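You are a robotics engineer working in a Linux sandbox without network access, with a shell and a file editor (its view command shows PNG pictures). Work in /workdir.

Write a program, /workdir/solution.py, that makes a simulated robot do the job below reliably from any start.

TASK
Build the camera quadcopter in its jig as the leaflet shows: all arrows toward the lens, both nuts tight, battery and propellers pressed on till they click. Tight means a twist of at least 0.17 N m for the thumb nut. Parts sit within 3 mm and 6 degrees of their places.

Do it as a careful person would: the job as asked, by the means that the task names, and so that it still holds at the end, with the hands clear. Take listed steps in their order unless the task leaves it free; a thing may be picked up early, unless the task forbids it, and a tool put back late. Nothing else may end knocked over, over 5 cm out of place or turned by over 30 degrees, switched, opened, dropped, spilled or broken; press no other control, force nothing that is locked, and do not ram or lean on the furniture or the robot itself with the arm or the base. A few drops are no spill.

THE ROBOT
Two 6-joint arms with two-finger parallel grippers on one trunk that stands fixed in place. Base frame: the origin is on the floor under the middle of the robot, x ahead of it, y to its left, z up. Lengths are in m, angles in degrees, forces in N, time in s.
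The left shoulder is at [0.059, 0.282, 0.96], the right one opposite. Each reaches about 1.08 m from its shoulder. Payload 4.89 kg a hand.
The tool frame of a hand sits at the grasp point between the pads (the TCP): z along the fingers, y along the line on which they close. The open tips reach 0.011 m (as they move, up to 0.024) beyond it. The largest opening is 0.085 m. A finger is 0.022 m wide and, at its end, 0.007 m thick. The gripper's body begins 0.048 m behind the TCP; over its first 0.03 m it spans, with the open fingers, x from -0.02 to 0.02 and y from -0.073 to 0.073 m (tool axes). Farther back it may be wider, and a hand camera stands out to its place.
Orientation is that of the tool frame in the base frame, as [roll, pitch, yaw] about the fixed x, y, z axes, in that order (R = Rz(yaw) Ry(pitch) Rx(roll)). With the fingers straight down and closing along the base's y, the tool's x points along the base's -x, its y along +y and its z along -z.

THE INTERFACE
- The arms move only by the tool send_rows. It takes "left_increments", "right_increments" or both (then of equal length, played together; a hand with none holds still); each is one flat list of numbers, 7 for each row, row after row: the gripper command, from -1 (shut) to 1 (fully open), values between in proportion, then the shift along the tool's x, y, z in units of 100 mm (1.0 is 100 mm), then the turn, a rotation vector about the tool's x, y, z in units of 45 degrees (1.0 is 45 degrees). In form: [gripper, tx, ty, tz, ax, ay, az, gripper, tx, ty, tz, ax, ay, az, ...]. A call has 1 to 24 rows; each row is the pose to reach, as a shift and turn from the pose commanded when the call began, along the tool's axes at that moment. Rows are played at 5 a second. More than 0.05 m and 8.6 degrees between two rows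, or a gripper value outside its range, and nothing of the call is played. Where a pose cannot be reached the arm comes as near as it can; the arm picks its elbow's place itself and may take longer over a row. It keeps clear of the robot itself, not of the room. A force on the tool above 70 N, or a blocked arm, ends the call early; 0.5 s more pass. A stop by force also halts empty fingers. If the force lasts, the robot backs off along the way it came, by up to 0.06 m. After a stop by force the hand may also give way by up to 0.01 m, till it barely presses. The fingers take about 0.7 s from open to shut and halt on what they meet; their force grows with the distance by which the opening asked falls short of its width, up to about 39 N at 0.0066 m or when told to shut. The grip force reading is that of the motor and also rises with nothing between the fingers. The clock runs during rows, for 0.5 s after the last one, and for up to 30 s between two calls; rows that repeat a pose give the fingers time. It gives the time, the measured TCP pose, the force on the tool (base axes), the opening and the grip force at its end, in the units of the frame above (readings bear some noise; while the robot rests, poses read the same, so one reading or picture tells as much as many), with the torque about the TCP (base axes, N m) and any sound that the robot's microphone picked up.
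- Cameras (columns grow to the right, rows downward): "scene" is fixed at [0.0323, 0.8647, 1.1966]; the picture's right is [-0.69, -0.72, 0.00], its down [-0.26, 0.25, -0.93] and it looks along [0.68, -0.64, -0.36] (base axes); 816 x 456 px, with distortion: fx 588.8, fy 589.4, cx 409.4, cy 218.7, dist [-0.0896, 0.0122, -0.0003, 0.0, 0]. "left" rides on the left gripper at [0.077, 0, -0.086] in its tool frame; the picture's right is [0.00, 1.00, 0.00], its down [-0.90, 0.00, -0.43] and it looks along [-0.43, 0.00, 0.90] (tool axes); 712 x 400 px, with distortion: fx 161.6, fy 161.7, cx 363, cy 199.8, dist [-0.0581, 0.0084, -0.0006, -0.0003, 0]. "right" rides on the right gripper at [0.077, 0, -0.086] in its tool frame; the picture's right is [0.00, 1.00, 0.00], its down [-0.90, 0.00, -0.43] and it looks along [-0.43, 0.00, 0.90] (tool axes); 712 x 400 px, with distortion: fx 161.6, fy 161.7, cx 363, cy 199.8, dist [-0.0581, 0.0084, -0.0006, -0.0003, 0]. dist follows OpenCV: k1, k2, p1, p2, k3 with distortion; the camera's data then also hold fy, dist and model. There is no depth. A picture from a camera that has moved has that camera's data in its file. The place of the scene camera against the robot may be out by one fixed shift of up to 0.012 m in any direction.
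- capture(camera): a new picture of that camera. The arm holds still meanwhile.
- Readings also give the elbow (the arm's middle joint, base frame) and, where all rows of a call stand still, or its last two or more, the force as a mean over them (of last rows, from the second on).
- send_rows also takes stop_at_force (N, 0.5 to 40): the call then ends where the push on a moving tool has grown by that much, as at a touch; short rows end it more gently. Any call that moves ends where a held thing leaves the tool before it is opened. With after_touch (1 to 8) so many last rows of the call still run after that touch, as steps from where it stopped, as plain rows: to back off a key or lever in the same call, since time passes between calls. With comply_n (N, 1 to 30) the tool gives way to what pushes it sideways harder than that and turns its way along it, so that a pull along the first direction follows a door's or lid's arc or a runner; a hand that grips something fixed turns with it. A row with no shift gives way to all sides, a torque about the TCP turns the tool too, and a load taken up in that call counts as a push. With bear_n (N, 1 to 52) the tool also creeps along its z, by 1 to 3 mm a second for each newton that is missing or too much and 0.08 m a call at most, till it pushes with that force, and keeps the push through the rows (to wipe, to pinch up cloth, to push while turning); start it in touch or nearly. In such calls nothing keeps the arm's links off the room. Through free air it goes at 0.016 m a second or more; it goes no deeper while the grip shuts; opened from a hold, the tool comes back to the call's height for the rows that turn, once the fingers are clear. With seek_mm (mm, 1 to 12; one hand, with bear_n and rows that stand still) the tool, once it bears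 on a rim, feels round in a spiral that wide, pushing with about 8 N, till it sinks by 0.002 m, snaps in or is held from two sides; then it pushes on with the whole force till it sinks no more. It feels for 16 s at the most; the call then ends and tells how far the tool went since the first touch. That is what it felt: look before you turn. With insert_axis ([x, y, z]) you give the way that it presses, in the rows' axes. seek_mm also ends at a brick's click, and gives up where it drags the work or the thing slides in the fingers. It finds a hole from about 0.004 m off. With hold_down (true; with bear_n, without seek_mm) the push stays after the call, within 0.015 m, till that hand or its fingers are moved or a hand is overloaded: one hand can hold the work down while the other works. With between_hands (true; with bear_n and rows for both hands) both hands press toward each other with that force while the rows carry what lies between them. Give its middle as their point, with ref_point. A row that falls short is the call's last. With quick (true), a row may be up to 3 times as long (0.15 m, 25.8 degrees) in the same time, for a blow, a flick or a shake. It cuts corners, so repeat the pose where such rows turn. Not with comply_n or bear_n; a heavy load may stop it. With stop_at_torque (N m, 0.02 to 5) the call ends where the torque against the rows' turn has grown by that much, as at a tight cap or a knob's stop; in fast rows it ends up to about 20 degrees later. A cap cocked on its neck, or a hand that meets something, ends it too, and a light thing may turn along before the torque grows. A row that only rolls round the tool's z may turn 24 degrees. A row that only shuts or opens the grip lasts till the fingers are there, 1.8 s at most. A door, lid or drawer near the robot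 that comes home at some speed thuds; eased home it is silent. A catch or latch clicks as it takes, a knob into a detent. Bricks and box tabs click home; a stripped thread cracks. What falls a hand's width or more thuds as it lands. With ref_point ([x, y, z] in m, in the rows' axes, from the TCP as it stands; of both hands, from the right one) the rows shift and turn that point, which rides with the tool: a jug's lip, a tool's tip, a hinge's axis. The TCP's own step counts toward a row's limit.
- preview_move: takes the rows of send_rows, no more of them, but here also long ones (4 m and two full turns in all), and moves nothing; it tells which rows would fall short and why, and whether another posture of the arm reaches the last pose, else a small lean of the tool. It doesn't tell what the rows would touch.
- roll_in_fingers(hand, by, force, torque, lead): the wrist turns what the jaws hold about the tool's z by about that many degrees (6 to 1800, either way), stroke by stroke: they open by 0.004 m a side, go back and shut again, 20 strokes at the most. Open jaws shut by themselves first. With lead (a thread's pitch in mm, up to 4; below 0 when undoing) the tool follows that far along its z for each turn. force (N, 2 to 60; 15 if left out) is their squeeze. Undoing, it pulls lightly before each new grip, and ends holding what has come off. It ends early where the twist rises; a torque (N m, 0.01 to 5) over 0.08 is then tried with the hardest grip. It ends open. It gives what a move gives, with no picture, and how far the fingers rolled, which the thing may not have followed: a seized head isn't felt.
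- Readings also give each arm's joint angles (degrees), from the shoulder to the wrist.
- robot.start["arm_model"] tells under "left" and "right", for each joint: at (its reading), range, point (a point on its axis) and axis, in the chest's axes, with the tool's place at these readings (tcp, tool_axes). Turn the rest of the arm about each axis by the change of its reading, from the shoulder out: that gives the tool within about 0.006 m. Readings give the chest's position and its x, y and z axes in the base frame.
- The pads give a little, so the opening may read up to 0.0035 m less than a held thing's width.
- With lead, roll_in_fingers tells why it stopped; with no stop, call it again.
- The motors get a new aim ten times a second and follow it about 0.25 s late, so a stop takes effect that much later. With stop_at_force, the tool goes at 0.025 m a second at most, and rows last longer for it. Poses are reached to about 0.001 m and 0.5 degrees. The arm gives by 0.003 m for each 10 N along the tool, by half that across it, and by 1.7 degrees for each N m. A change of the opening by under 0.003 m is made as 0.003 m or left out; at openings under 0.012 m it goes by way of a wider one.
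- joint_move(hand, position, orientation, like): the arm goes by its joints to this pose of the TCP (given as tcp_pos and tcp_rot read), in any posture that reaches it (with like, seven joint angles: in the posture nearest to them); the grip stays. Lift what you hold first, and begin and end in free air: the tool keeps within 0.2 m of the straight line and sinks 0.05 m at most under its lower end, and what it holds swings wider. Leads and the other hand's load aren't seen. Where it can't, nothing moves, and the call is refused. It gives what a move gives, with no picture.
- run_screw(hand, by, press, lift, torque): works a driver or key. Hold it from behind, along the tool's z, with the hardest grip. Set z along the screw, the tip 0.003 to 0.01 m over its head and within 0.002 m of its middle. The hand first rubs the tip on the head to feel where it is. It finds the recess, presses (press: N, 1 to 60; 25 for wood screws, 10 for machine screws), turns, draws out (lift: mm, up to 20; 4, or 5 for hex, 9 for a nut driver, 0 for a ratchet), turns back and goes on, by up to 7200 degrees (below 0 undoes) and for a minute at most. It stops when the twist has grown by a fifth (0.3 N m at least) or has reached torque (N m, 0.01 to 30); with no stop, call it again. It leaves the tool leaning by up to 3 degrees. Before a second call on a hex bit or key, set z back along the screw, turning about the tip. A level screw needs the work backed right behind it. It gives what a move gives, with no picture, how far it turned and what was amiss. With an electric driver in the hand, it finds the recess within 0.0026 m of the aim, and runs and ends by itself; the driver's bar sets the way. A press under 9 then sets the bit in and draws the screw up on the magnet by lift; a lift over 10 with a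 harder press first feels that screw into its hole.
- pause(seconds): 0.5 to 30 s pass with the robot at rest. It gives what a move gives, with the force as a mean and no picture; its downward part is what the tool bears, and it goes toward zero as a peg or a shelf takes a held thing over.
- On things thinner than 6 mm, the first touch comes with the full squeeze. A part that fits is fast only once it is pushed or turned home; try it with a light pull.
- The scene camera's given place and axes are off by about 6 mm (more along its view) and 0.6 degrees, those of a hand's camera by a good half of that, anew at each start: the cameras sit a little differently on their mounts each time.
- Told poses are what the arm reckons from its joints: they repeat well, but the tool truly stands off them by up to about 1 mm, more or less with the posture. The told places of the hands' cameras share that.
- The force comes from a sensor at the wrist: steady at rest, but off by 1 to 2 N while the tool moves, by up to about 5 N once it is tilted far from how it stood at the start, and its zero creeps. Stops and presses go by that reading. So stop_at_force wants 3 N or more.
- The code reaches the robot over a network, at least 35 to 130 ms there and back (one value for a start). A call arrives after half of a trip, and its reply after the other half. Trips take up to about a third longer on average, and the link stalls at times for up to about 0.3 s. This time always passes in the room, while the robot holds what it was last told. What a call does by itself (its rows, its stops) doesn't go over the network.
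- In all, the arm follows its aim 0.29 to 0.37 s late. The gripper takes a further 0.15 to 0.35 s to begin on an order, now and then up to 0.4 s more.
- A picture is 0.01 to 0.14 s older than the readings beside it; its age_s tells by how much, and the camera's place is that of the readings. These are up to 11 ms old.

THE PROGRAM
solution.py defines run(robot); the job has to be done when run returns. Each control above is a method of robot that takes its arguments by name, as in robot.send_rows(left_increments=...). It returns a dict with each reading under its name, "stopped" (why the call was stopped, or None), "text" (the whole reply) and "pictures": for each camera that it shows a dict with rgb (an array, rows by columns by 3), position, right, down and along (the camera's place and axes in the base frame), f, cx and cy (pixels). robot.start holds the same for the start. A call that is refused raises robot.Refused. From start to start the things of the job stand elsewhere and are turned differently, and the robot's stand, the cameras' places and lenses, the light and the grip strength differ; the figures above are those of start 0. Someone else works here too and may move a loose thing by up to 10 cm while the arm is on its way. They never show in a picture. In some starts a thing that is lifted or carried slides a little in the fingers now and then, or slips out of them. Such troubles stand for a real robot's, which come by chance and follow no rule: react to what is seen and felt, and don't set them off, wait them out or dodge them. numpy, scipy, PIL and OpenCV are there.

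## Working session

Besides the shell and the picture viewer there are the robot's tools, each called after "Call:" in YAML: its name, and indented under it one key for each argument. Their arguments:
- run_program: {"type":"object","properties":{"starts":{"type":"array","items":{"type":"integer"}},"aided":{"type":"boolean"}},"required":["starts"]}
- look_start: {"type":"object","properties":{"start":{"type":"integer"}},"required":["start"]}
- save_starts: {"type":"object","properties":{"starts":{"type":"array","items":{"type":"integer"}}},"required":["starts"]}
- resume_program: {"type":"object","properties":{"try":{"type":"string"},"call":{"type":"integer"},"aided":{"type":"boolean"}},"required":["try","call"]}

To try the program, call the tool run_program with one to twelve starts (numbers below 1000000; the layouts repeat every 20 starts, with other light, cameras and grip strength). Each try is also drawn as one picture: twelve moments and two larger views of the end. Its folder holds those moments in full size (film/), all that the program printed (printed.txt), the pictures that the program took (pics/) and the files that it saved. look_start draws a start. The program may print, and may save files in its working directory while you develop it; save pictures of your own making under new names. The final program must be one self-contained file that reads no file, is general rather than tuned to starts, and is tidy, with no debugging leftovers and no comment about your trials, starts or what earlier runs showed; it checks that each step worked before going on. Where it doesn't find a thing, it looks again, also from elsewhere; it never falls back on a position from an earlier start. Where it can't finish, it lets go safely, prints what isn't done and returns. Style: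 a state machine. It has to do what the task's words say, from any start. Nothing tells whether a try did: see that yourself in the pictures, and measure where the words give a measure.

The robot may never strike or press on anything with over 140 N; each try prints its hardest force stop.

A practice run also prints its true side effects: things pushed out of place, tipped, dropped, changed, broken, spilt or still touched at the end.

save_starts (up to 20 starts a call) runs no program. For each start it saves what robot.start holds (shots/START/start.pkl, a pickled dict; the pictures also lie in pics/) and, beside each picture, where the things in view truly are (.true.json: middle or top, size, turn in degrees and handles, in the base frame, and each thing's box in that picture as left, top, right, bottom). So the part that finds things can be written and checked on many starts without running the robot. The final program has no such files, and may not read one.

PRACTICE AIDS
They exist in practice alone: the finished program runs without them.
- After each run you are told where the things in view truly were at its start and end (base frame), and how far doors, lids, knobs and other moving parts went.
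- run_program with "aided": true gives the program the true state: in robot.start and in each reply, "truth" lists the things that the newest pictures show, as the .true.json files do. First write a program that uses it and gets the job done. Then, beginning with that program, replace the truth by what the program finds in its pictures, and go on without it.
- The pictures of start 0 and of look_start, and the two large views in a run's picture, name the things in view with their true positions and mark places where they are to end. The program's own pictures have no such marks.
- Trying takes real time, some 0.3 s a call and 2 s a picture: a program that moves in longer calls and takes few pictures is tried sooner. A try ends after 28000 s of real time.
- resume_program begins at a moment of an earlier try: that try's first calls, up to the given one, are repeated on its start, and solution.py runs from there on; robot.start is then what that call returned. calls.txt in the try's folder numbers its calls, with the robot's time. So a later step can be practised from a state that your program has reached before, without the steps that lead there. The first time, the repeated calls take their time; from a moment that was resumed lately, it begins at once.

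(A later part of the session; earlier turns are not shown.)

```bash
cd /workdir; cat dev/src/i_plan.py
```

```text
from h_world import *  # DEV


# ---------------------------------------------------------------- how each part is held, and where it goes

class Grip:
    """A way to hold a part: how the tool is turned in the part's frame, and where the fingertips end (mm)."""

    def __init__(self, rotation, tip, width, cost, pitch=0):
        self.tool = frame(rotation, tip * MM - tip_reach(width * MM) * rotation[:, 2])
        self.width, self.pitch, self.cost = width * MM, pitch, cost
        self.down = -Z


def grip_from_above(spot, width, yaw, pitch, cost, aside=0.0):
    """A grip whose pads reach down to a spot (mm), turned by yaw and pitched about their line."""
    rotation = turn(Z, yaw) @ DOWN @ turn(Y, pitch)
    rising = rotation[:, 0] * np.sign(rotation[2, 0])
    tip = np.array(spot) + aside * rotation[:, 0] + rising * (6, 6, 11.2)
    return Grip(rotation, tip, width, cost + abs(pitch) / 12, abs(pitch))


def grips(spots, width, yaws, cost=0.0, pitches=(0, 12, 24, 36), aside=0.0):
    """Grips at each of the spots, the earlier spots preferred."""
    return [grip_from_above(spot, width, yaw, pitch, cost + 0.25 * rank, aside) for rank, spot in enumerate(spots)
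            for yaw in yaws for pitch in sorted({sign * p for p in pitches for sign in (-1, 1)})]


ONE, ACROSS, SQUARE, ROUND = (0,), (0, 180), (0, 90, 180, 270), range(0, 360, 20)
BOARD_GRIPS = grips([(0, 0, 1.5), (0, 0, 3.5)], 40.2, ACROSS) + grips([(0, 0, 1.5), (0, 0, 3.5)], 40.2, (90, 270), 0.5)
HUB_GRIPS = grips([(0, 0, 1.5), (0, 0, 3.5), (0, 0, 5.5)], 14, ONE) + grips([(0, 0, 8.8)], 14, (0, 45, 90, 135), 4, (0, 20))
GRIPS = {ARM: grips([(x, 0, low) for low in (1.5, 3.5) for x in (47, 42, 80, 30, 68)], 15.8, ACROSS)
              + grips([(MOTOR, 0, 14)], 29.4, ROUND, 4),
         CLAMP: grips([(x, 0, low) for x in (3, -3, 15, -15, 28, -28) for low in (-3, -1, 0.6)], 56.2, ACROSS)
                + grips([(66, 0, 4)], 26.6, SQUARE, 4),
         SPEED: BOARD_GRIPS, FLIGHT: BOARD_GRIPS, GREEN: HUB_GRIPS, ORANGE: HUB_GRIPS,
         LENS: grips([(0, 0, 10), (0, 0, 13)], 19.6, ACROSS),
         SLEEVE: [grip for aside, cost in ((-4, 0), (4, 0), (0, 3)) for grip in grips([(0, 0, 11)], 12.7, ONE, cost, aside=aside)],
         DECK: grips([(0, 0, -2.5), (0, 0, 0.5), (6, 0, 0.5), (-6, 0, 0.5), (0, 0, 3)], 36.6, ACROSS),
         NUT: grips([(0, 0, 8.5), (0, 0, 5)], 24.6, ONE, pitches=(0, 3, 12, 24, 36)),
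         BATTERY: grips([(0, 0, 10), (8, 0, 10), (-8, 0, 10)], 29.6, ONE) + grips([(0, 0, 10)], 56.4, (90,), 4)}


def presses(top):
    """Ways to press on a part's top: the fingertips, a little apart, leave room for a shaft."""
    return [grip_from_above((0, 0, top), 8, 0, pitch, 0, 5 * np.sign(pitch)) for pitch in (0, 12, -12, 24, -24, 36, -36)]


PRESSES = {BATTERY: presses(22.3), GREEN: presses(13), ORANGE: presses(13)}

# The faces by which a part can be pinched from any side, the better ones first: the spot between them, their axis, the width.
BOARD_FACES = [(offset * along + 4.6 * Z, axis, 40.2) for offset in (0, -11, 11) for along, axis in ((X, Y), (Y, X))]
HUB_FACES = [((0, 0, 6.5), Y, 14), ((0, 0, 10.7), X, 14), ((0, 4.5, 6.5), Z, 13), ((0, -4.5, 6.5), Z, 13),
             ((0, 0, 2.3), Y, 14), ((0, 0, 0.6), X, 14)]
FACES = {ARM: [((80, 0, 5), Y, 15.8), ((MOTOR, 0, 19), Y, 29.4), ((MOTOR, 0, 19), X, 29.4), ((75, 0, 5), Z, 10.3),
               ((40, 0, 5), Z, 10.3), ((40, 0, 5), Y, 15.8)],
         CLAMP: [((x, 0, 1.5), Y, 56.2) for x in (3, -42, 66)] + [((-28, y, 1.5), Z, 3) for y in (-21, 21)],
         DECK: [((x, 0, 1.6), Y, 36.4) for x in (0, -44, 60)] + [((-40, y, 1.6), Z, 3.2) for y in (-11, 11)],
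         SPEED: BOARD_FACES, FLIGHT: BOARD_FACES, GREEN: HUB_FACES, ORANGE: HUB_FACES,
         LENS: [((0, 0, 11), Y, 19.6), ((5.2, 0, 13.7), X, 29.9), ((0, 0, 11), Z, 22)],
         SLEEVE: [((0, 0, 13), Y, 12.7), ((0, 0, 20), Y, 12.7)],
         NUT: [((0, 0, 9), Y, 24.6), ((0, 0, 7), Z, 14)],
         BATTERY: [((x, 0, 11), Y, 29.6) for x in (0, -14, 14)] + [((0, 0, 11), X, 56.4)]}

# Directions that may point down, in the tool frame, when a part is let go; and errors that the outcome has to bear.
LEANS = np.array([(pitch, roll) for pitch in range(-70, 71, 5) for roll in (0, -25, 25, -50, 50)])
SPILLS = np.array([turn(Y, pitch) @ turn(X, roll) @ Z for pitch, roll in LEANS])
WOBBLES = np.array([np.eye(3)] + [turn(axis, 8) for axis in (X, -X, Y, -Y)])


@functools.lru_cache(maxsize=None)
def pinches(kind):
    """Grips from all round, each with the way down at which letting go leaves the part nearest to upright."""
    model, found = kind.model, []
    for (rank, (spot, axis, width)), sign, angle, depth, aside in itertools.product(
            enumerate(FACES[kind]), (1, -1), range(0, 360, 15), (1.5, 4, 8), (0, -6, 6, -9.5, 9.5)):
        rotation = align(Y, sign * axis) @ turn(Y, angle)
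        grip = Grip(rotation, spot + rotation @ (aside, 0, depth), width, 3 / depth + (aside / 8) ** 2 + max(0, rank - 3))
        shapes = [hand_shape(round(width + spare)) for spare in (2.6, 9)]
        if min(shape.nearest(apply(inverse(grip.tool), model.skin), MM) for shape in shapes) < 0.4 * MM:
            continue
        downs = SPILLS @ rotation.T
        hand = apply(grip.tool, np.vstack([shapes[0].vertices, WRIST.vertices]))
        room = (downs @ model.vertices.T).max(1) - (downs @ hand.T).max(1)
        rests = model.settled(SPILLS @ WOBBLES @ rotation.T)
        askew = np.degrees(np.arccos(np.clip(-rests[..., 2], -1, 1))).max(0)
        fall = np.maximum(0, model.stature(downs) - model.stature(rests[0])) / MM
        costs = 4 * (askew > 5) + askew / 15 + 0.9 * np.sqrt(fall) + (LEANS / (45, 25)) ** 2 @ (1, 1) + np.where(room > MM, 0, np.inf)
        if costs.min() < np.inf:
            grip.down, grip.cost = downs[costs.argmin()], grip.cost + costs.min()
            found.append(grip)
    return found


class Step:
    """One part to be fitted, and its seat in the jig.

    It meets its guides at `entry` over the seat, may come to rest at `rest` over it, and is felt down to `sink` below it (mm).
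    It rides on the part of the step `carrier`, if not on the jig; the parts of the steps that it `covers` lie open till then.
    """

    def __init__(self, stage, kind, seat, entry, rest=1.6, sink=3.0, yaw=0.0, turns=None, pitch=36, carrier=None, covers=()):
        self.stage, self.kind, self.pitch = stage, kind, pitch
        self.entry, self.rest, self.sink = entry * MM, rest * MM, sink * MM
        self.seat, self.turns = frame(turn(Z, yaw), np.array(seat) * MM), turns or kind.spins
        self.carrier, self.covers, self.part = carrier, covers, None

    def place(self, world):
        return (self.carrier.part if self.carrier else world.jig).pose @ self.seat

    def holds(self, pose, seat):
        """Whether a part at this pose sits on the seat, if not yet fast."""
        off = difference(pose @ frame(origin=self.kind.model.centre), seat @ frame(origin=self.kind.model.centre))
        twist = np.degrees(abs(off[5])) if self.kind.period and not self.carrier else 0
        return np.linalg.norm(off[:2]) < 3 * MM and -6 * MM < off[2] < self.rest + 2 * MM and max(tilt(pose), twist) < 7


def leaflet_steps():
    arms = [Step(1, ARM, (0, 0, 18), 9.5, yaw=np.degrees(np.arctan2(j, i))) for i, j in CORNERS]
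    camera = Step(4, LENS, (66, 0, 31.5), 8.2, sink=0.3)
    return [*arms,
            Step(2, CLAMP, (0, 0, 28.4), 43.6, covers=arms),
            Step(3, SPEED, (0, 0, 31.5), 21),
            camera,
            Step(5, FLIGHT, (0, 0, 40.8), 12),
            *[Step(6, SLEEVE, (STUD * side, 0, 31.5), 40.5, rest=4.5) for side in (-1, 1)],
            Step(7, DECK, (0, 0, 57.8), 14.2, covers=[camera]),
            *[Step(8, NUT, (STUD * side, 0, 61), 11, rest=6.5, pitch=3) for side in (-1, 1)],
            Step(9, BATTERY, (0, 0, 61), 8, rest=6.8),
            *[Step(10, ORANGE if i == j else GREEN, (MOTOR, 0, 29.5), 14.5, rest=3.5, turns=range(0, 360, 30), carrier=arm)
              for (i, j), arm in zip(CORNERS, arms)]]


# ---------------------------------------------------------------- choosing what to do next

ASKEW = 25    # degrees of tilt from which a part has to be stood up before it can be fitted


class Access:
    """A hand with a grip on a part at some pose: what it costs, how wide the fingers may open, what is in the way."""

    def __init__(self, hand, grip, pose, cost):
        self.hand, self.grip, self.pose, self.cost = hand, grip, pose, cost
        self.tool = pose @ grip.tool
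        self.opening, self.blockers = None, None


class Move:
    """A part's way from where it lies to a step's seat or, with no step, to a free place on the table."""

    def __init__(self, part, cost, taking, leaving, step=None):
        self.part, self.cost, self.taking, self.leaving, self.step = part, cost, taking, leaving, step
        self.hand = taking.hand


class Planner:
    """Finds hands, grips and free places by which a part can be taken and put."""

    BLOCKED, DETOUR, FRESH = 8, 4, 2    # costs: of a thing in the way, of a stop on the way, of a new look

    def __init__(self, world):
        self.world, self.steps = world, leaflet_steps()
        self.seen = set()     # the parts measured from near by since the last move, each with the hand that did so
        self.misfit = None    # a part that lies on its seat, but has to be put on anew

    def due(self):
        """The open steps of the earliest stage that has any."""
        todo = [step for step in self.steps if not step.part]
        return [step for step in todo if step.stage == todo[0].stage]

    def reachable(self, grip_list, poses, rise=0.03, hands=None):
        """Every hand and grip that reaches one of the (pose, cost) pairs, the cheapest first."""
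        options, pairs = [], list(itertools.product(poses, grip_list))
        tools = np.array([pose @ grip.tool for (pose, _), grip in pairs])
        lean = np.degrees(np.arccos(np.clip(-tools[:, 2, 2], -1, 1)))
        for hand in hands or self.world.hands:
            slack, roll = hand.posture(tools)
            slack = np.minimum(slack, hand.posture(frame(origin=rise * Z) @ tools)[0])
            strain = lean / 30 + np.maximum(0, 1 - slack / 0.05) + np.maximum(0, abs(roll) - 120) / 60 + abs(roll) / 1000
            options += [Access(hand, pairs[i][1], pairs[i][0][0], pairs[i][0][1] + strain[i])
                        for i in np.flatnonzero((slack > 3 * MM) & (lean < 73))]
        return sorted(options, key=lambda access: access.cost)

    def check(self, access, part, margins):
        """Whether the fingers have room, if need be once loose things are cleared away; completes the access."""
        if access.blockers is None:
            world, tool, width = self.world, access.tool, access.grip.width
            access.blockers, shut, best = [], access.hand.bodies(tool, width), np.inf
            if world.height(shut) < 0.2 * MM:
                access.cost = np.inf
                return False
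            within = 0.15 + 0.35 * np.hypot(*tool[:2, 2])
            fixed = world.cloud(world.things(part, *world.loose), tool[:3, 3], within + 0.1)
            loose = {thing: world.cloud([thing], tool[:3, 3], within) for thing in world.loose if thing is not part}
            for rank, margin in enumerate(margins):
                bodies = shut[:1] + access.hand.bodies(tool, width + 2 * margin)
                rooms = {thing: world.room(bodies, cloud, 3 * MM) for thing, cloud in loose.items() if len(cloud)}
                blockers = [thing for thing, room in rooms.items() if room < 0.6 * MM]
                room = min([world.room(bodies, fixed, 3 * MM)] + [rooms[thing] for thing in rooms if thing not in blockers])
                cost = 0.4 * rank + 0.3 * (3 - room / MM) + self.BLOCKED * len(blockers)
                if room > 0.4 * MM and cost < best and world.height(bodies) > 0:
                    best, access.opening, access.blockers = cost, width + 2 * margin, blockers
                if best < 0.4 * (rank + 1):
                    break
            access.cost += best
        return access.cost < np.inf

    def in_the_way(self, part, pose, rise):
        """The loose things that a part would meet on its way straight up from a pose."""
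        bodies = [(part.model, shifted(pose, lift * Z)) for lift in np.arange(rise, 0.045, 0.003)]
        return [thing for thing in self.world.loose if thing is not part
                and self.world.room(bodies, self.world.cloud([thing]), 2 * MM) < 1.5 * MM]

    def takings(self, part, pose=None, grip_list=None):
        poses = [((part.pose if pose is None else pose) @ twin, 0) for twin in part.kind.twins]
        accesses = self.reachable(grip_list or GRIPS[part.kind], poses)
        for access in accesses:
            access.cost += self.FRESH * ((part, access.hand) not in self.seen)
        return sorted(accesses, key=lambda access: access.cost)

    def can_take(self, access, part):
        return self.check(access, part, (5 * MM, 3.5 * MM, 2.2 * MM))

    def can_leave(self, access, part):
        return self.check(access, part, (3 * MM, 1.8 * MM))

    def seatings(self, step):
        seat = step.place(self.world)
        poses = [(seat @ frame(turn(Z, yaw)), 0.02 * abs(wrap(2 * yaw)) * bool(step.carrier)) for yaw in step.turns]
        return self.reachable([grip for grip in GRIPS[step.kind] if grip.pitch <= step.pitch], poses, step.entry + 6 * MM)

    def cheapest(self, accesses, usable, part, limit=np.inf):
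        """The access that costs least once its room is counted, if any is usable below the limit."""
        best = None
        for access in accesses:
            if access.cost < limit - 0.3 and usable(access, part) and access.cost < limit:
                best, limit = access, access.cost
        return best

    def best_move(self, part, takings, leavings, step=None):
        """The cheapest way, if any, to take a part and leave it again with one hand and grip."""
        best, limit, groups = None, np.inf, {}
        for side, accesses in enumerate((takings, leavings)):
            for access in accesses:
                groups.setdefault((access.hand, access.grip), ([], []))[side].append(access)
        pairs = [(grip.cost + ends[0][0].cost + ends[1][0].cost, grip, *ends)
                 for (_, grip), ends in groups.items() if all(ends)]
        for least, grip, takings, leavings in sorted(pairs, key=lambda pair: pair[0]):
            if least > limit - 0.3:
                break
            taking = self.cheapest(takings, self.can_take, part, limit - grip.cost)
            leaving = taking and self.cheapest(leavings, self.can_leave, part, limit - grip.cost - taking.cost)
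            if leaving:
                limit = grip.cost + taking.cost + leaving.cost
                best = Move(part, limit, taking, leaving, step)
        return best

    def free_places(self, part, down=-Z):
        """(pose, cost) pairs at which a part could stand on the bare table with this direction of its own pointing down."""
        world, step, places = self.world, 5 * MM, []
        grid = plan_grid(world.jig.pose[:3, 3], (0.45, 0.7), step)

        def cells(points):
            return tuple(np.clip(np.rint((points[..., k] - grid[0, 0, k]) / step), 0, grid.shape[1 - k] - 1).astype(int)
                         for k in (1, 0))

        bare = inset(world.rim, grid) > 0.015
        bare[cells(world.cloud(world.things(part)))] = False
        room, spots = ndimage.distance_transform_edt(bare) * step, grid[::4, ::4].reshape(-1, 3)
        detour = sum(np.linalg.norm((spots - end)[:, :2], axis=1) for end in (part.centre, world.jig.pose[:3, 3]))
        strain = np.maximum(0, np.mean([np.linalg.norm((spots - hand.base)[:, :2], axis=1) for hand in world.hands], 0) - 0.66)
        for yaw in range(0, 360, 30):
            pose = lying(part.model, turn(Z, yaw) @ align(down, -Z))
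            least = room[cells(spots[:, None] + apply(pose, part.model.skin[::7]))].min(1)
            costs = 2 * detour + 12 * strain + 60 * np.maximum(0, 0.045 - least)
            good = np.flatnonzero(least > 0.019)
            places += [(shifted(pose, spots[i]), costs[i]) for i in good[np.argsort(costs[good])][:150:3]]
        return sorted(places, key=lambda place: place[1])

    def relay(self, part, takings, onward=None):
        """A move to a free place; with onward (accesses to a seat), one from which the part can go on to that seat."""
        best, tries = None, 0
        for pose, cost in self.free_places(part) if self.cheapest(takings, self.can_take, part) else ():
            if best and (tries > 12 or cost > best.cost):
                break
            move = self.best_move(part, takings, self.reachable(GRIPS[part.kind], [(pose, cost)]))
            if move and onward:
                sequel = self.best_move(part, self.takings(part, pose), onward)
                move.cost += sequel.cost - self.FRESH if sequel else np.inf
            tries += bool(best)
            if move and move.cost < (best.cost if best else np.inf):
                best = move
        return best

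    def leaving_for(self, part, taking):
        """The best access by which a part, once taken so, can be left on a free place."""
        leavings = self.reachable([taking.grip], self.free_places(part, taking.grip.down), hands=[taking.hand])
        return self.cheapest(leavings, self.can_leave, part, self.BLOCKED + 4)

    def putting_down(self, move):
        """A move that takes the part now held to a free place instead."""
        leaving = self.leaving_for(move.part, move.taking)
        return leaving and not leaving.blockers and Move(move.part, leaving.cost, move.taking, leaving)

    def turning(self, part):
        """A move that leaves a part on a free place, as near upright as one grip can turn it."""
        takings = self.takings(part, grip_list=pinches(part.kind))
        for taking in takings:
            taking.cost += taking.grip.cost
        takings.sort(key=lambda taking: taking.cost)
        for _ in range(12):
            taking = self.cheapest(takings, self.can_take, part)
            leaving = taking and self.leaving_for(part, taking)
            if leaving or not taking:
                return leaving and Move(part, taking.cost + leaving.cost, taking, leaving)
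            takings = [other for other in takings if other.hand is not taking.hand
                       or angle_between(other.grip.tool[:3, 2], taking.grip.tool[:3, 2]) > 5 or other.grip.down @ taking.grip.down < 0.99]
        return None

    def clearing(self, part):
        """A move that gets a part out of the way."""
        return tilt(part.pose) < ASKEW and self.relay(part, self.takings(part)) or self.turning(part)

    def shut_in(self, move):
        """The loose things that could hardly be got at any more once a part is on its seat."""
        if not move.step:
            return []
        outline = cKDTree(apply(move.leaving.pose, move.part.model.skin)[:, :2])
        return [thing for thing in self.world.loose if thing is not move.part
                and (outline.query(thing.centre[:2])[0] < 0.035 or outline.query(thing.skin[:, :2])[0].min() < 5 * MM)]

    def unhindered(self, move, waiting=()):
        """The move itself or, if loose things hinder it, a move that clears one of them away."""
        if not move:
            return None
        part, blockers = move.part, move.taking.blockers + move.leaving.blockers
        nuisances = self.in_the_way(part, part.pose, 4 * MM) + self.in_the_way(part, move.leaving.pose, 0) + self.shut_in(move)
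        for thing in blockers + nuisances:
            clearing = thing not in waiting and self.unhindered(self.clearing(thing), (*waiting, part))
            if clearing:
                return clearing
        return None if blockers else move

    def staying(self, step):
        """A move of no length, if a loose part has come to lie on a step's seat."""
        for part in (part for part in self.world.loose if part.kind is step.kind and part is not self.misfit):
            seatings = self.seatings(step) if self.world.on_jig(part) else []
            near = [access for access in seatings if step.holds(part.pose, access.pose)]
            leaving = self.cheapest(near, self.can_leave, part)
            if leaving:
                return Move(part, 0, leaving, leaving, step)
        return None

    def next_move(self):
        """The move that does most for one of the steps that are due, if there is one."""
        return next(filter(None, itertools.chain(map(self.staying, self.due()), map(self.move_for, self.due()))), None)

    def move_for(self, step):
        """The move that brings a step nearest to being done, if there is one."""
        world, seatings = self.world, self.seatings(step)
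        strays = [thing for thing in world.loose if world.on_jig(thing)]
        for stray in strays:
            move = (stray.kind is not step.kind or tilt(stray.pose) > ASKEW) and self.unhindered(self.clearing(stray))
            if move:
                return move
        parts = [part for part in world.loose if part.kind is step.kind]
        takings = {part: self.takings(part) for part in parts if tilt(part.pose) < ASKEW}
        moves = list(filter(None, (self.best_move(part, takings[part], seatings, step) for part in takings)))
        if min((move.cost for move in moves), default=np.inf) > self.FRESH + self.DETOUR + 2:
            for move in filter(None, (self.relay(part, takings[part], seatings) for part in takings)):
                move.cost += self.DETOUR
                moves.append(move)
        moves.sort(key=lambda move: (move.part not in strays, move.cost))
        return next(filter(None, map(self.unhindered, itertools.chain(moves, map(self.turning, parts)))), None)
```

```bash
cd /workdir; cat dev/exp/harness.py; cat dev/shown.py; ls runs/024_start172; sed -n 1,258p dev/src/d_edges.py
```

```text
import pickle, time, os, json, traceback, re
CONF = {}  # CONF
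KINDS = {k.name: k for k in TRAYS + PARTS}
class Done(BaseException): pass
class Counting:
    def __init__(s, robot): s.r = robot; s.start = robot.start; s.Refused = robot.Refused
    def __getattr__(s, name):
        def call(**kw):
            CALLS[0] += 1
            out = getattr(s.r, name)(**kw)
            if name != 'capture' and (out.get('stopped') or name != 'send_rows' or 'bear_n' in kw or re.search('sound|heard', out['text'], re.I)):
                note('   >', CALLS[0], name, {k: v for k, v in kw.items() if 'incr' not in k and 'axis' not in k}, brief(out))
            return out
        return call
def brief(out):
    return ' | '.join(l for l in out['text'].split('\n') if not re.match(r'(left|right|chest|time)[_ :]', l)).replace('the force on the tool changed by as much as was asked', 'F').replace("; the commanded pose now lies on the row's line, as far along as the tool got", '')[:420]
def sound(hand): return ''
def checkpoint(job):
    w = job.world; n = sum(bool(s.part) for s in job.steps)
    pack = lambda L: [(t.kind.name if t.kind else 'leaflet', t.pose, t.quality) for t in L]
    if job.planner.seen: return
    pickle.dump(dict(start={k: job.robot.start[k] for k in ('arm_model', 'chest position')}, call=CALLS[0], jig=w.jig.pose, rim=w.rim, fixtures=pack(w.fixtures), seated=pack(w.seated), loose=pack(w.loose),
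                     hands=[(h.mount, h.bias, h.opening) for h in w.hands], steps=[w.seated.index(s.part) if s.part else None for s in job.steps]), open(f'ck{CALLS[0]}.pkl', 'wb'))
    note('CHECKPOINT', CALLS[0], 'seated', n)
    if n >= CONF.get('stop', 99): raise Done
def restore(job, ck):
    w = job.world
    unpack = lambda L: [Thing(KINDS[n].model if n in KINDS else LEAFLET, T, KINDS.get(n)) for n, T, q in L]
    w.jig, w.rim, w.fixtures, w.seated, w.loose = Thing(JIG, ck['jig']), ck['rim'], unpack(ck['fixtures']), unpack(ck['seated']), unpack(ck['loose'])
    for t, (n, T, q) in zip(w.seated, ck['seated']): t.quality = min(q, 0.55)
    for h, v in zip(w.hands, ck['hands']): h.mount, h.bias, h.opening = v
    for s, i in zip(job.steps, ck['steps']): s.part = None if i is None else w.seated[i]
    for h in w.hands: h.read(job.robot.start)
    CALLS[0] = ck['call']
def run(robot):
    t0 = time.time(); robot = Counting(robot); ck = None
    if robot.start['time'] > 0:
        ck = pickle.load(open(CONF['resume'], 'rb'))
        robot.start = {**ck['start'], **robot.start}
        if 'left_tcp_pos' not in robot.start: robot.start = {**robot.start, **robot.pause(seconds=0.5)}; ck['call'] += 1
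    job = Job(robot)
    try:
        if ck: restore(job, ck)
        if ck: job.surveyed = True
        if 'pre' in globals(): pre(job)
        job.run(job.choose if ck else job.survey)
    except Done: pass
    except Exception: note(traceback.format_exc()); print(traceback.format_exc()[-500:])
    open('log.txt', 'w').write('\n'.join(LOG) + '\n')
    pickle.dump(RECORD, open('log.pkl', 'wb')); pickle.dump(SHOWN, open('shown.pkl', 'wb'))
    print('real', round(time.time() - t0), 'cpu', round(time.process_time()), 'seated', len(job.world.seated))
"""shown.py run [tag words] : overlays recorded by show()"""
import sys; sys.path[:0]=['/workdir/dev']
from common import *
from types import SimpleNamespace as NS
d=glob.glob(f'/workdir/runs/{sys.argv[1]}*/')[0]; R=pickle.load(open(d+'log.pkl','rb')); S=pickle.load(open(d+'shown.pkl','rb'))
words=[w for w in sys.argv[2:] if not w[0].isdigit()]; rng=[w for w in sys.argv[2:] if w[0].isdigit()]
S=[s for s in S if all(any(x in str(s[1]) for x in w.split('|')) for w in words)]
if rng: a,b=map(int,rng[0].split('-')); S=[s for s in S if a<=s[0]<=b]
ims=[]
for n,tag,px,nr,off,w in S[:24]:
    if not len(px): continue
    v=NS(rgb=R[n]['rgb'],size=np.array([712,400])); k=max(1.5,min(6,450/(np.ptp(px,axis=0).max()+24)))
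    im=overlay(v,[NS(pixels=px,normal=nr,offset=off,weight=w)],k); ImageDraw.Draw(im).text((2,2),f'{n} {tag}',fill='yellow'); ims.append(im)
cols=4 if len(ims)<=12 else 6
sheet(ims,cols=cols,cell=(1800//cols,1500//cols)); print(len(S))
calls.txt
ck115.pkl
ck136.pkl
ck157.pkl
ck179.pkl
ck198.pkl
ck221.pkl
ck231.pkl
ck250.pkl
ck272.pkl
ck296.pkl
ck319.pkl
ck344.pkl
ck368.pkl
ck396.pkl
ck400.pkl
ck425.pkl
ck461.pkl
ck497.pkl
ck520.pkl
ck533.pkl
ck543.pkl
ck566.pkl
ck591.pkl
ck614.pkl
ck630.pkl
ck640.pkl
ck662.pkl
ck82.pkl
ck92.pkl
film
film.png
log.pkl
log.txt
pics
printed.txt
shown.pkl
solution.py
from c_hand_shape import *  # DEV


# ---------------------------------------------------------------- pictures, and edges in them

# Neighbouring edge points err together: all those of a fit count as this many measurements.
INDEPENDENT = 20

# A smoothed picture is kept in whole numbers, this many to a level of the camera's.
SHADES = 256

# For each colour, the mix of red, green and blue that falls on leaving a patch of it.
FADES = {"dark": (-1, -1, -1), "hole": (-1, -1, -1), "white": (1, 1, 1), "green": (-1.5, 2, -0.7),
         "orange": (1.5, -0.9, -1), "red": (1.2, -1.5, -0.4), "purple": (0.3, -1.5, 1.2), "blue": (-1.6, 0, 1.2),
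         "yellow": (0.9, 0.5, -1.9), "pink": (1.2, -1.6, 0.6), "grey": (-1, 0, 1.2)}

# Each colour against the table top's, in logarithms: lightness and its spread; red less green, yellow less blue,
# and their spread along and across the line from the table's colour.
TINTS = {"table": (-0.1, 0.25, 0, 0, 0.045, 0.045), "grey": (-0.05, 0.25, -0.11, -0.22, 0.05, 0.04),
         "dark": (-1.2, 0.35, -0.07, -0.15, 0.11, 0.09), "white": (0.4, 0.15, -0.09, -0.15, 0.05, 0.05),
         "pink": (-0.1, 0.3, 0.2, -0.1, 0.05, 0.05), "blue": (-0.7, 0.4, -0.45, -0.8, 0.2, 0.1),
         "purple": (-0.8, 0.4, 0.25, -0.7, 0.22, 0.11), "red": (-1.0, 0.4, 1.05, 0.53, 0.33, 0.14),
         "orange": (-0.5, 0.4, 0.5, 0.8, 0.25, 0.1), "yellow": (-0.4, 0.4, 0.12, 0.75, 0.25, 0.08),
         "green": (-0.6, 0.45, -0.7, 0.09, 0.22, 0.11)}
TINT_AXES = np.array([(1 / 3, 1 / 3, 1 / 3), (1, -1, 0), (0.5, 0.5, -1)])
TINT_LOW, TINT_STEP, TINT_SHAPE = np.array([-1.6, -1.0, -1.2]), np.array([0.1, 0.025, 0.025]), (24, 100, 100)


def tint_table():
    """For each colour, its chance at each cell of the space of tints."""
    light, red, yellow = (np.indices(TINT_SHAPE).reshape(3, -1).T * TINT_STEP + TINT_LOW).T
    likelihoods = np.empty((len(TINTS), len(light)), np.float32)
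    for row, (level, spread, a, b, along, across) in zip(likelihoods, TINTS.values()):
        cos, sin = unit([a + 1e-9, b])
        distance = (((light - level) / spread) ** 2 + (((red - a) * cos + (yellow - b) * sin) / along) ** 2
                    + (((yellow - b) * cos - (red - a) * sin) / across) ** 2)
        row[:] = (1 + distance / 8) ** -6
    likelihoods /= likelihoods.sum(0) + 0.003
    chances = dict(zip(TINTS, likelihoods))
    grey, dark, white = chances["grey"], chances["dark"], chances["white"]
    return dict(chances, grey=grey + 0.8 * white, dark=dark + 0.25 * grey, white=white + 0.3 * grey,
                yellow=chances["yellow"] + 0.7 * chances["orange"], laden=chances["pink"] + 0.7 * (dark + chances["blue"]),
                hole=1 / (1 + np.exp(4 * (light + 0.8))).astype(np.float32),
                metal=1 - chances["table"] - chances["pink"] - chances["green"])


CHANCES = tint_table()


class View:
    """One picture of a hand's camera, with the camera's pose and lens."""

    def __init__(self, picture, tool, mount):
        self.rgb = picture["rgb"]  # DEV
        self.smooth = cv2.GaussianBlur(np.asarray(picture["rgb"], np.uint16) * SHADES, (0, 0), 0.6)
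        self.tool = tool
        self.focal = np.array([picture["f"], picture.get("fy", picture["f"])])
        self.middle = np.array([picture["cx"], picture["cy"]])
        self.lens = np.asarray(picture.get("dist", np.zeros(5)), float)
        self.size = np.array(self.smooth.shape[1::-1])
        self.screens, self.tints = [], None
        self.remount(mount)

    def remount(self, mount):
        self.mount, self.pose = mount, self.tool @ CAMERA @ mount
        self.eye = self.pose[:3, 3]

    def aboard(self):
        """The same view, in the frame of the tool that took it."""
        view = copy.copy(self)
        view.tool, view.screens = np.eye(4), [(model, inverse(self.tool) @ pose) for model, pose in self.screens[:1]]
        view.remount(self.mount)
        return view

    def project(self, points):
        """Pixels of points in the base frame; far outside the picture for those behind the camera."""
        local = (points - self.eye) @ self.pose[:3, :3]
        depth = np.maximum(local[..., 2], 1e-4)
        x, y = np.clip(local[..., 0] / depth, -4, 4), np.clip(local[..., 1] / depth, -4, 4)
        k1, k2, p1, p2, k3 = self.lens
        r2 = x * x + y * y
        swell = 1 + r2 * (k1 + r2 * (k2 + r2 * k3))
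        return np.stack([x * swell + 2 * p1 * x * y + p2 * (r2 + 2 * x * x),
                         y * swell + 2 * p2 * x * y + p1 * (r2 + 2 * y * y)], -1) * self.focal + self.middle

    def rays(self, pixels):
        matrix = np.array([[self.focal[0], 0, self.middle[0]], [0, self.focal[1], self.middle[1]], [0, 0, 1]])
        flat = cv2.undistortPointsIter(np.asarray(pixels, float).reshape(-1, 1, 2), matrix, self.lens,
                                       None, None, (cv2.TERM_CRITERIA_COUNT, 20, 0))[:, 0]
        return unit(np.c_[flat, np.ones(len(flat))]) @ self.pose[:3, :3].T

    def balance(self, jig):
        """Tell each pixel's tint from the colour of the table round the jig."""
        spots = np.array([(x, y, 0) for x in np.arange(-0.15, 0.22, 0.015) for y in np.arange(-0.55, 0.55, 0.015)])
        spots = apply(jig, spots[np.abs(spots).max(1) > 0.11])
        spots = spots[self.open(self.project(spots))]
        nearest = spots[np.argsort(np.linalg.norm(spots - self.eye, axis=1))[:700]]
        tints = cv2.transform(cv2.log(self.smooth.astype(np.float32) / SHADES + 6), TINT_AXES)
        samples = sample(tints, self.project(nearest)[None])[0] if len(nearest) > 50 else tints[20:200:9, ::9].reshape(-1, 3)
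        alike = np.linalg.norm(samples[:, None, 1:] - samples[::5, 1:], axis=2) < 0.035
        tints -= np.median(samples[alike[:, (alike.sum(0) * np.exp(6 * samples[::5, 2].clip(max=0.2))).argmax()]], axis=0)
        cells = np.clip(np.rint((tints - TINT_LOW) / TINT_STEP), 0, np.array(TINT_SHAPE) - 1).astype(np.int32)
        self.tints = (cells[..., 0] * TINT_SHAPE[1] + cells[..., 1]) * TINT_SHAPE[2] + cells[..., 2]
        return self

    def tint_at(self, pixels):
        column, row = np.moveaxis(np.clip(np.rint(pixels), 0, self.size - 1).astype(int), -1, 0)
        return self.tints[row, column]

    def open(self, pixels):
        """Which pixels lie in the part of the picture that the fingers never cover."""
        return self.inside(pixels) & (pixels[..., 1] < self.middle[1] + 0.07 * self.focal[1])

    def inside(self, pixels, margin=0):
        return ((pixels >= margin) & (pixels <= self.size - 1 - margin)).all(-1)

    def hidden(self, points, screens=()):
        """Which points lie behind the hand itself or behind one of the (model, pose) screens."""
        offsets = points - self.eye
        distance = np.linalg.norm(offsets, axis=1)
        rays = offsets / distance[:, None]
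        covered = np.zeros(len(points), bool)
        for model, pose in [*self.screens, *screens]:
            to_centre = apply(pose, model.centre) - self.eye
            rows = np.flatnonzero(to_centre @ to_centre - (rays @ to_centre) ** 2 < model.radius ** 2)
            if len(rows):
                depth = model.cast(apply(inverse(pose), self.eye), rays[rows] @ pose[:3, :3])[0]
                covered[rows] |= depth < distance[rows] - 0.7 * MM
        return covered


def sample(image, pixels):
    """Bilinear samples of an image at an array (rows by columns by 2) of pixels."""
    return cv2.remap(image, pixels.astype(np.float32), None, cv2.INTER_LINEAR, borderMode=cv2.BORDER_REPLICATE)


class Outline:
    """The edges that a model at a pose should show in a view, as points with a way across each."""

    def __init__(self, view, model, pose, screens=(), stride=1):
        eye = apply(inverse(pose), view.eye)
        rows, owner = model.edges(eye)
        facing = ((rows[:, 6:].reshape(-1, 2, 3) * (eye - rows[:, None, :3])).sum(2) > 0).sum(1)
        shown = (facing == 1) | ((facing == 2) & model.two_tone[owner]) | ~rows[:, 6:].any(1)
        self.index = np.flatnonzero(shown)[::stride]
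        points, tangent, wall, cap = rows[self.index].reshape(-1, 4, 3).transpose(1, 0, 2)
        owner = owner[self.index]
        across = unit(np.cross(points - eye, tangent))
        across *= np.where((across * (wall + cap)).sum(1) < 0, -1, 1)[:, None]
        shares = (across * wall).sum(1), (across * cap).sum(1)
        rounding = np.array([s.bevel for s in model.solids])[owner] * (shares[0] + shares[1] - 1)
        points = points - across * np.where((shares[0] > 0) & (shares[1] > 0), rounding, 0)[:, None]

        pixels = view.project(apply(pose, points))
        along = view.project(apply(pose, points + tangent * MM * 0.1)) - pixels
        normal = unit(along[:, ::-1] * [1, -1])
        gain = ((view.project(apply(pose, points + across * MM * 0.1)) - pixels) * normal).sum(1) / (MM * 0.1)
        normal *= np.sign(gain)[:, None]
        gain = np.maximum(np.abs(gain), 1.0)

        probes = points + across * (np.array([-2.2, -0.9, 0.9, 2.2])[:, None] / gain)[..., None]
        depth, which, face = (a.reshape(4, -1) for a in model.cast(eye, unit(probes - eye).reshape(-1, 3)))
        colour = model.colours(which, face)
        flip = (which[1] != owner) | ((which[2] == owner) & (face[2] != 0))
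        depth, which, face, colour = (np.where(flip, a[::-1], a) for a in (depth, which, face, colour))
        sign = np.where(flip, -1.0, 1.0)[:, None]
        distance = np.linalg.norm(points - eye, axis=1)
        keep = ((which[1] == owner) & (colour[1] != colour[2]) & np.isin(colour[1], list(FADES))
                & ((depth[2] > distance - 4 / gain) | (which[2] == owner)) & view.inside(pixels, 4))
        keep[keep] &= ~view.hidden(apply(pose, probes[0][keep]), screens)
        keep[keep] &= ~view.hidden(apply(pose, probes[3][keep]), screens)
        lone = ((colour[0] == colour[1]) & (face[0] == face[1]) & (colour[3] == colour[2]) & (face[3] == face[2]))

        self.view, self.index = view, self.index[keep]
        self.points, self.pixels = apply(pose, points[keep]), pixels[keep]
        self.normal = (normal * sign)[keep]
        self.slope = (across * sign * gain[:, None])[keep] @ pose[:3, :3].T
        self.colour, self.beyond = colour[1][keep], colour[2][keep]
        self.trust = (np.where(lone, 1.0, 0.3) * np.minimum(1, np.linalg.norm(along, axis=1) * 10))[keep]
        self.offset = self.weight = np.zeros(len(self.points))

    def measure(self, reach):
        """Find each edge in the picture within reach pixels: sets offset (pixels) and weight."""
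        if not len(self.points):
            return self
        steps = np.arange(-np.ceil(reach) - 2, np.ceil(reach) + 2.1, 0.5)
        spots = self.pixels[:, None] + self.normal[:, None] * steps[:, None]
        sideways = self.normal[:, None, ::-1] * [0.8, -0.8]
        profile = sum(sample(self.view.smooth, spots + k * sideways) / (3 * SHADES) for k in (-1, 0, 1))
        drop = profile[:, :-2] - profile[:, 2:]
        wide = profile[:, :-6] - profile[:, 6:]
        drop, steps = drop[:, 2:-2], steps[3:-3]
        fade = unit([FADES[c] for c in self.colour])
        polarity = np.clip(np.einsum("nkc,nc->nk", unit(wide), fade) * 4 + 0.3, 0, 1)
        strength = np.linalg.norm(drop, axis=2)
        peaks = np.zeros(strength.shape, bool)
        peaks[:, 1:-1] = (strength[:, 1:-1] >= strength[:, :-2]) & (strength[:, 1:-1] >= strength[:, 2:])
        likeness = self.likeness(spots[:, :-6], spots[:, 6:])
        merit = np.sqrt(strength) * (0.25 + likeness) * polarity * peaks * np.exp(-0.5 * (steps / reach) ** 2)
        rows, best = np.arange(len(merit)), np.clip(merit.argmax(1), 1, len(steps) - 2)
        before, at, after = (strength[rows, best + k] for k in (-1, 0, 1))
        self.offset = steps[best] + 0.25 * np.clip((after - before) / np.maximum(2 * at - before - after, 1e-6), -1, 1)
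        clarity = np.clip((at - 2.5) / 9, 0, 1) * polarity[rows, best] * (merit[rows, best] > 0)
        self.weight = self.trust * clarity * np.minimum(1, 0.4 + 1.5 * likeness[rows, best])
        return self

    def likeness(self, inner, outer):
        """How much more the inner pixels have each edge's colour than the outer ones."""
        likeness = np.full(inner.shape[:-1], 0.5)
        for colour in set(self.colour) if self.view.tints is not None else ():
            rows = self.colour == colour
            inside, outside = (CHANCES[colour][self.view.tint_at(pixels[rows])] for pixels in (inner, outer))
            likeness[rows] = inside * (1 - outside)
        return likeness

    def jacobian(self, about):
        return np.c_[self.slope, np.cross(self.points - about, self.slope)]


def robust_step(jacobian, offset, weight, scale, stiffness, pull):
    """The step that best explains the offsets, outliers aside, against a prior."""
    step = np.zeros(jacobian.shape[1])
    for widen in (3, 2, 1.4, 1, 1):
        kept = weight / (1 + ((offset - jacobian @ step) / (scale * widen)) ** 2) ** 2
        information = (jacobian.T * kept) @ jacobian + stiffness
        step = np.linalg.solve(information, jacobian.T @ (kept * offset) + stiffness @ pull)
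    return step


def fit(model, pose, views, reaches, spread, screens=(), stride=1):
    """The pose at which the model's edges lie on those in the views, and the outlines last measured.

    spread holds how far the pose may stray from the one given, in metres and in degrees (each one figure, or three).
    """
    stiffness = np.diag(0.1 / np.r_[np.ones(3) * spread[0], np.radians(np.ones(3) * spread[1])] ** 2)
    prior, middle = pose, frame(origin=model.centre)
    for reach in reaches:
        outlines = [Outline(view, model, pose, screens, stride).measure(reach) for view in views]
        about = apply(pose, model.centre)
        jacobian = np.vstack([o.jacobian(about) for o in outlines])
        offset, weight = np.concatenate([o.offset for o in outlines]), np.concatenate([o.weight for o in outlines])
        step = robust_step(jacobian, offset, weight * INDEPENDENT / max(INDEPENDENT, weight.sum()),
                           max(0.35, reach / 4), stiffness, difference(prior @ middle, pose @ middle))
        pose = nudged(pose @ middle, step) @ inverse(middle)
        for outline in outlines:
            outline.offset = outline.offset - outline.jacobian(about) @ step
    return pose, outlines


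def support(outlines, within=0.7):
    """The share of the expected edges that the pictures show where they should be."""
    met = sum((np.minimum(o.weight * 2, o.trust) * np.exp(-(o.offset / within) ** 2)).sum() for o in outlines)
    return met / (sum(o.trust.sum() for o in outlines) + 5)
RECORD, TAG, LOG = [], [], []  # DEV
def note(*words): LOG.append(" ".join(str(np.round(w, 2)) if isinstance(w, (float, np.ndarray, np.floating)) else str(w) for w in words))  # DEV
def show(views, model, pose, screens=()): SHOWN.extend((view.number, list(TAG), (o := Outline(view, model, pose, screens).measure(2)).pixels, o.normal, o.offset, o.weight) for view in views)  # DEV
SHOWN, CALLS = [], [0]  # DEV
def mmdeg(step): return np.r_[step[:3] / MM, np.degrees(step[3:])]  # DEV
```

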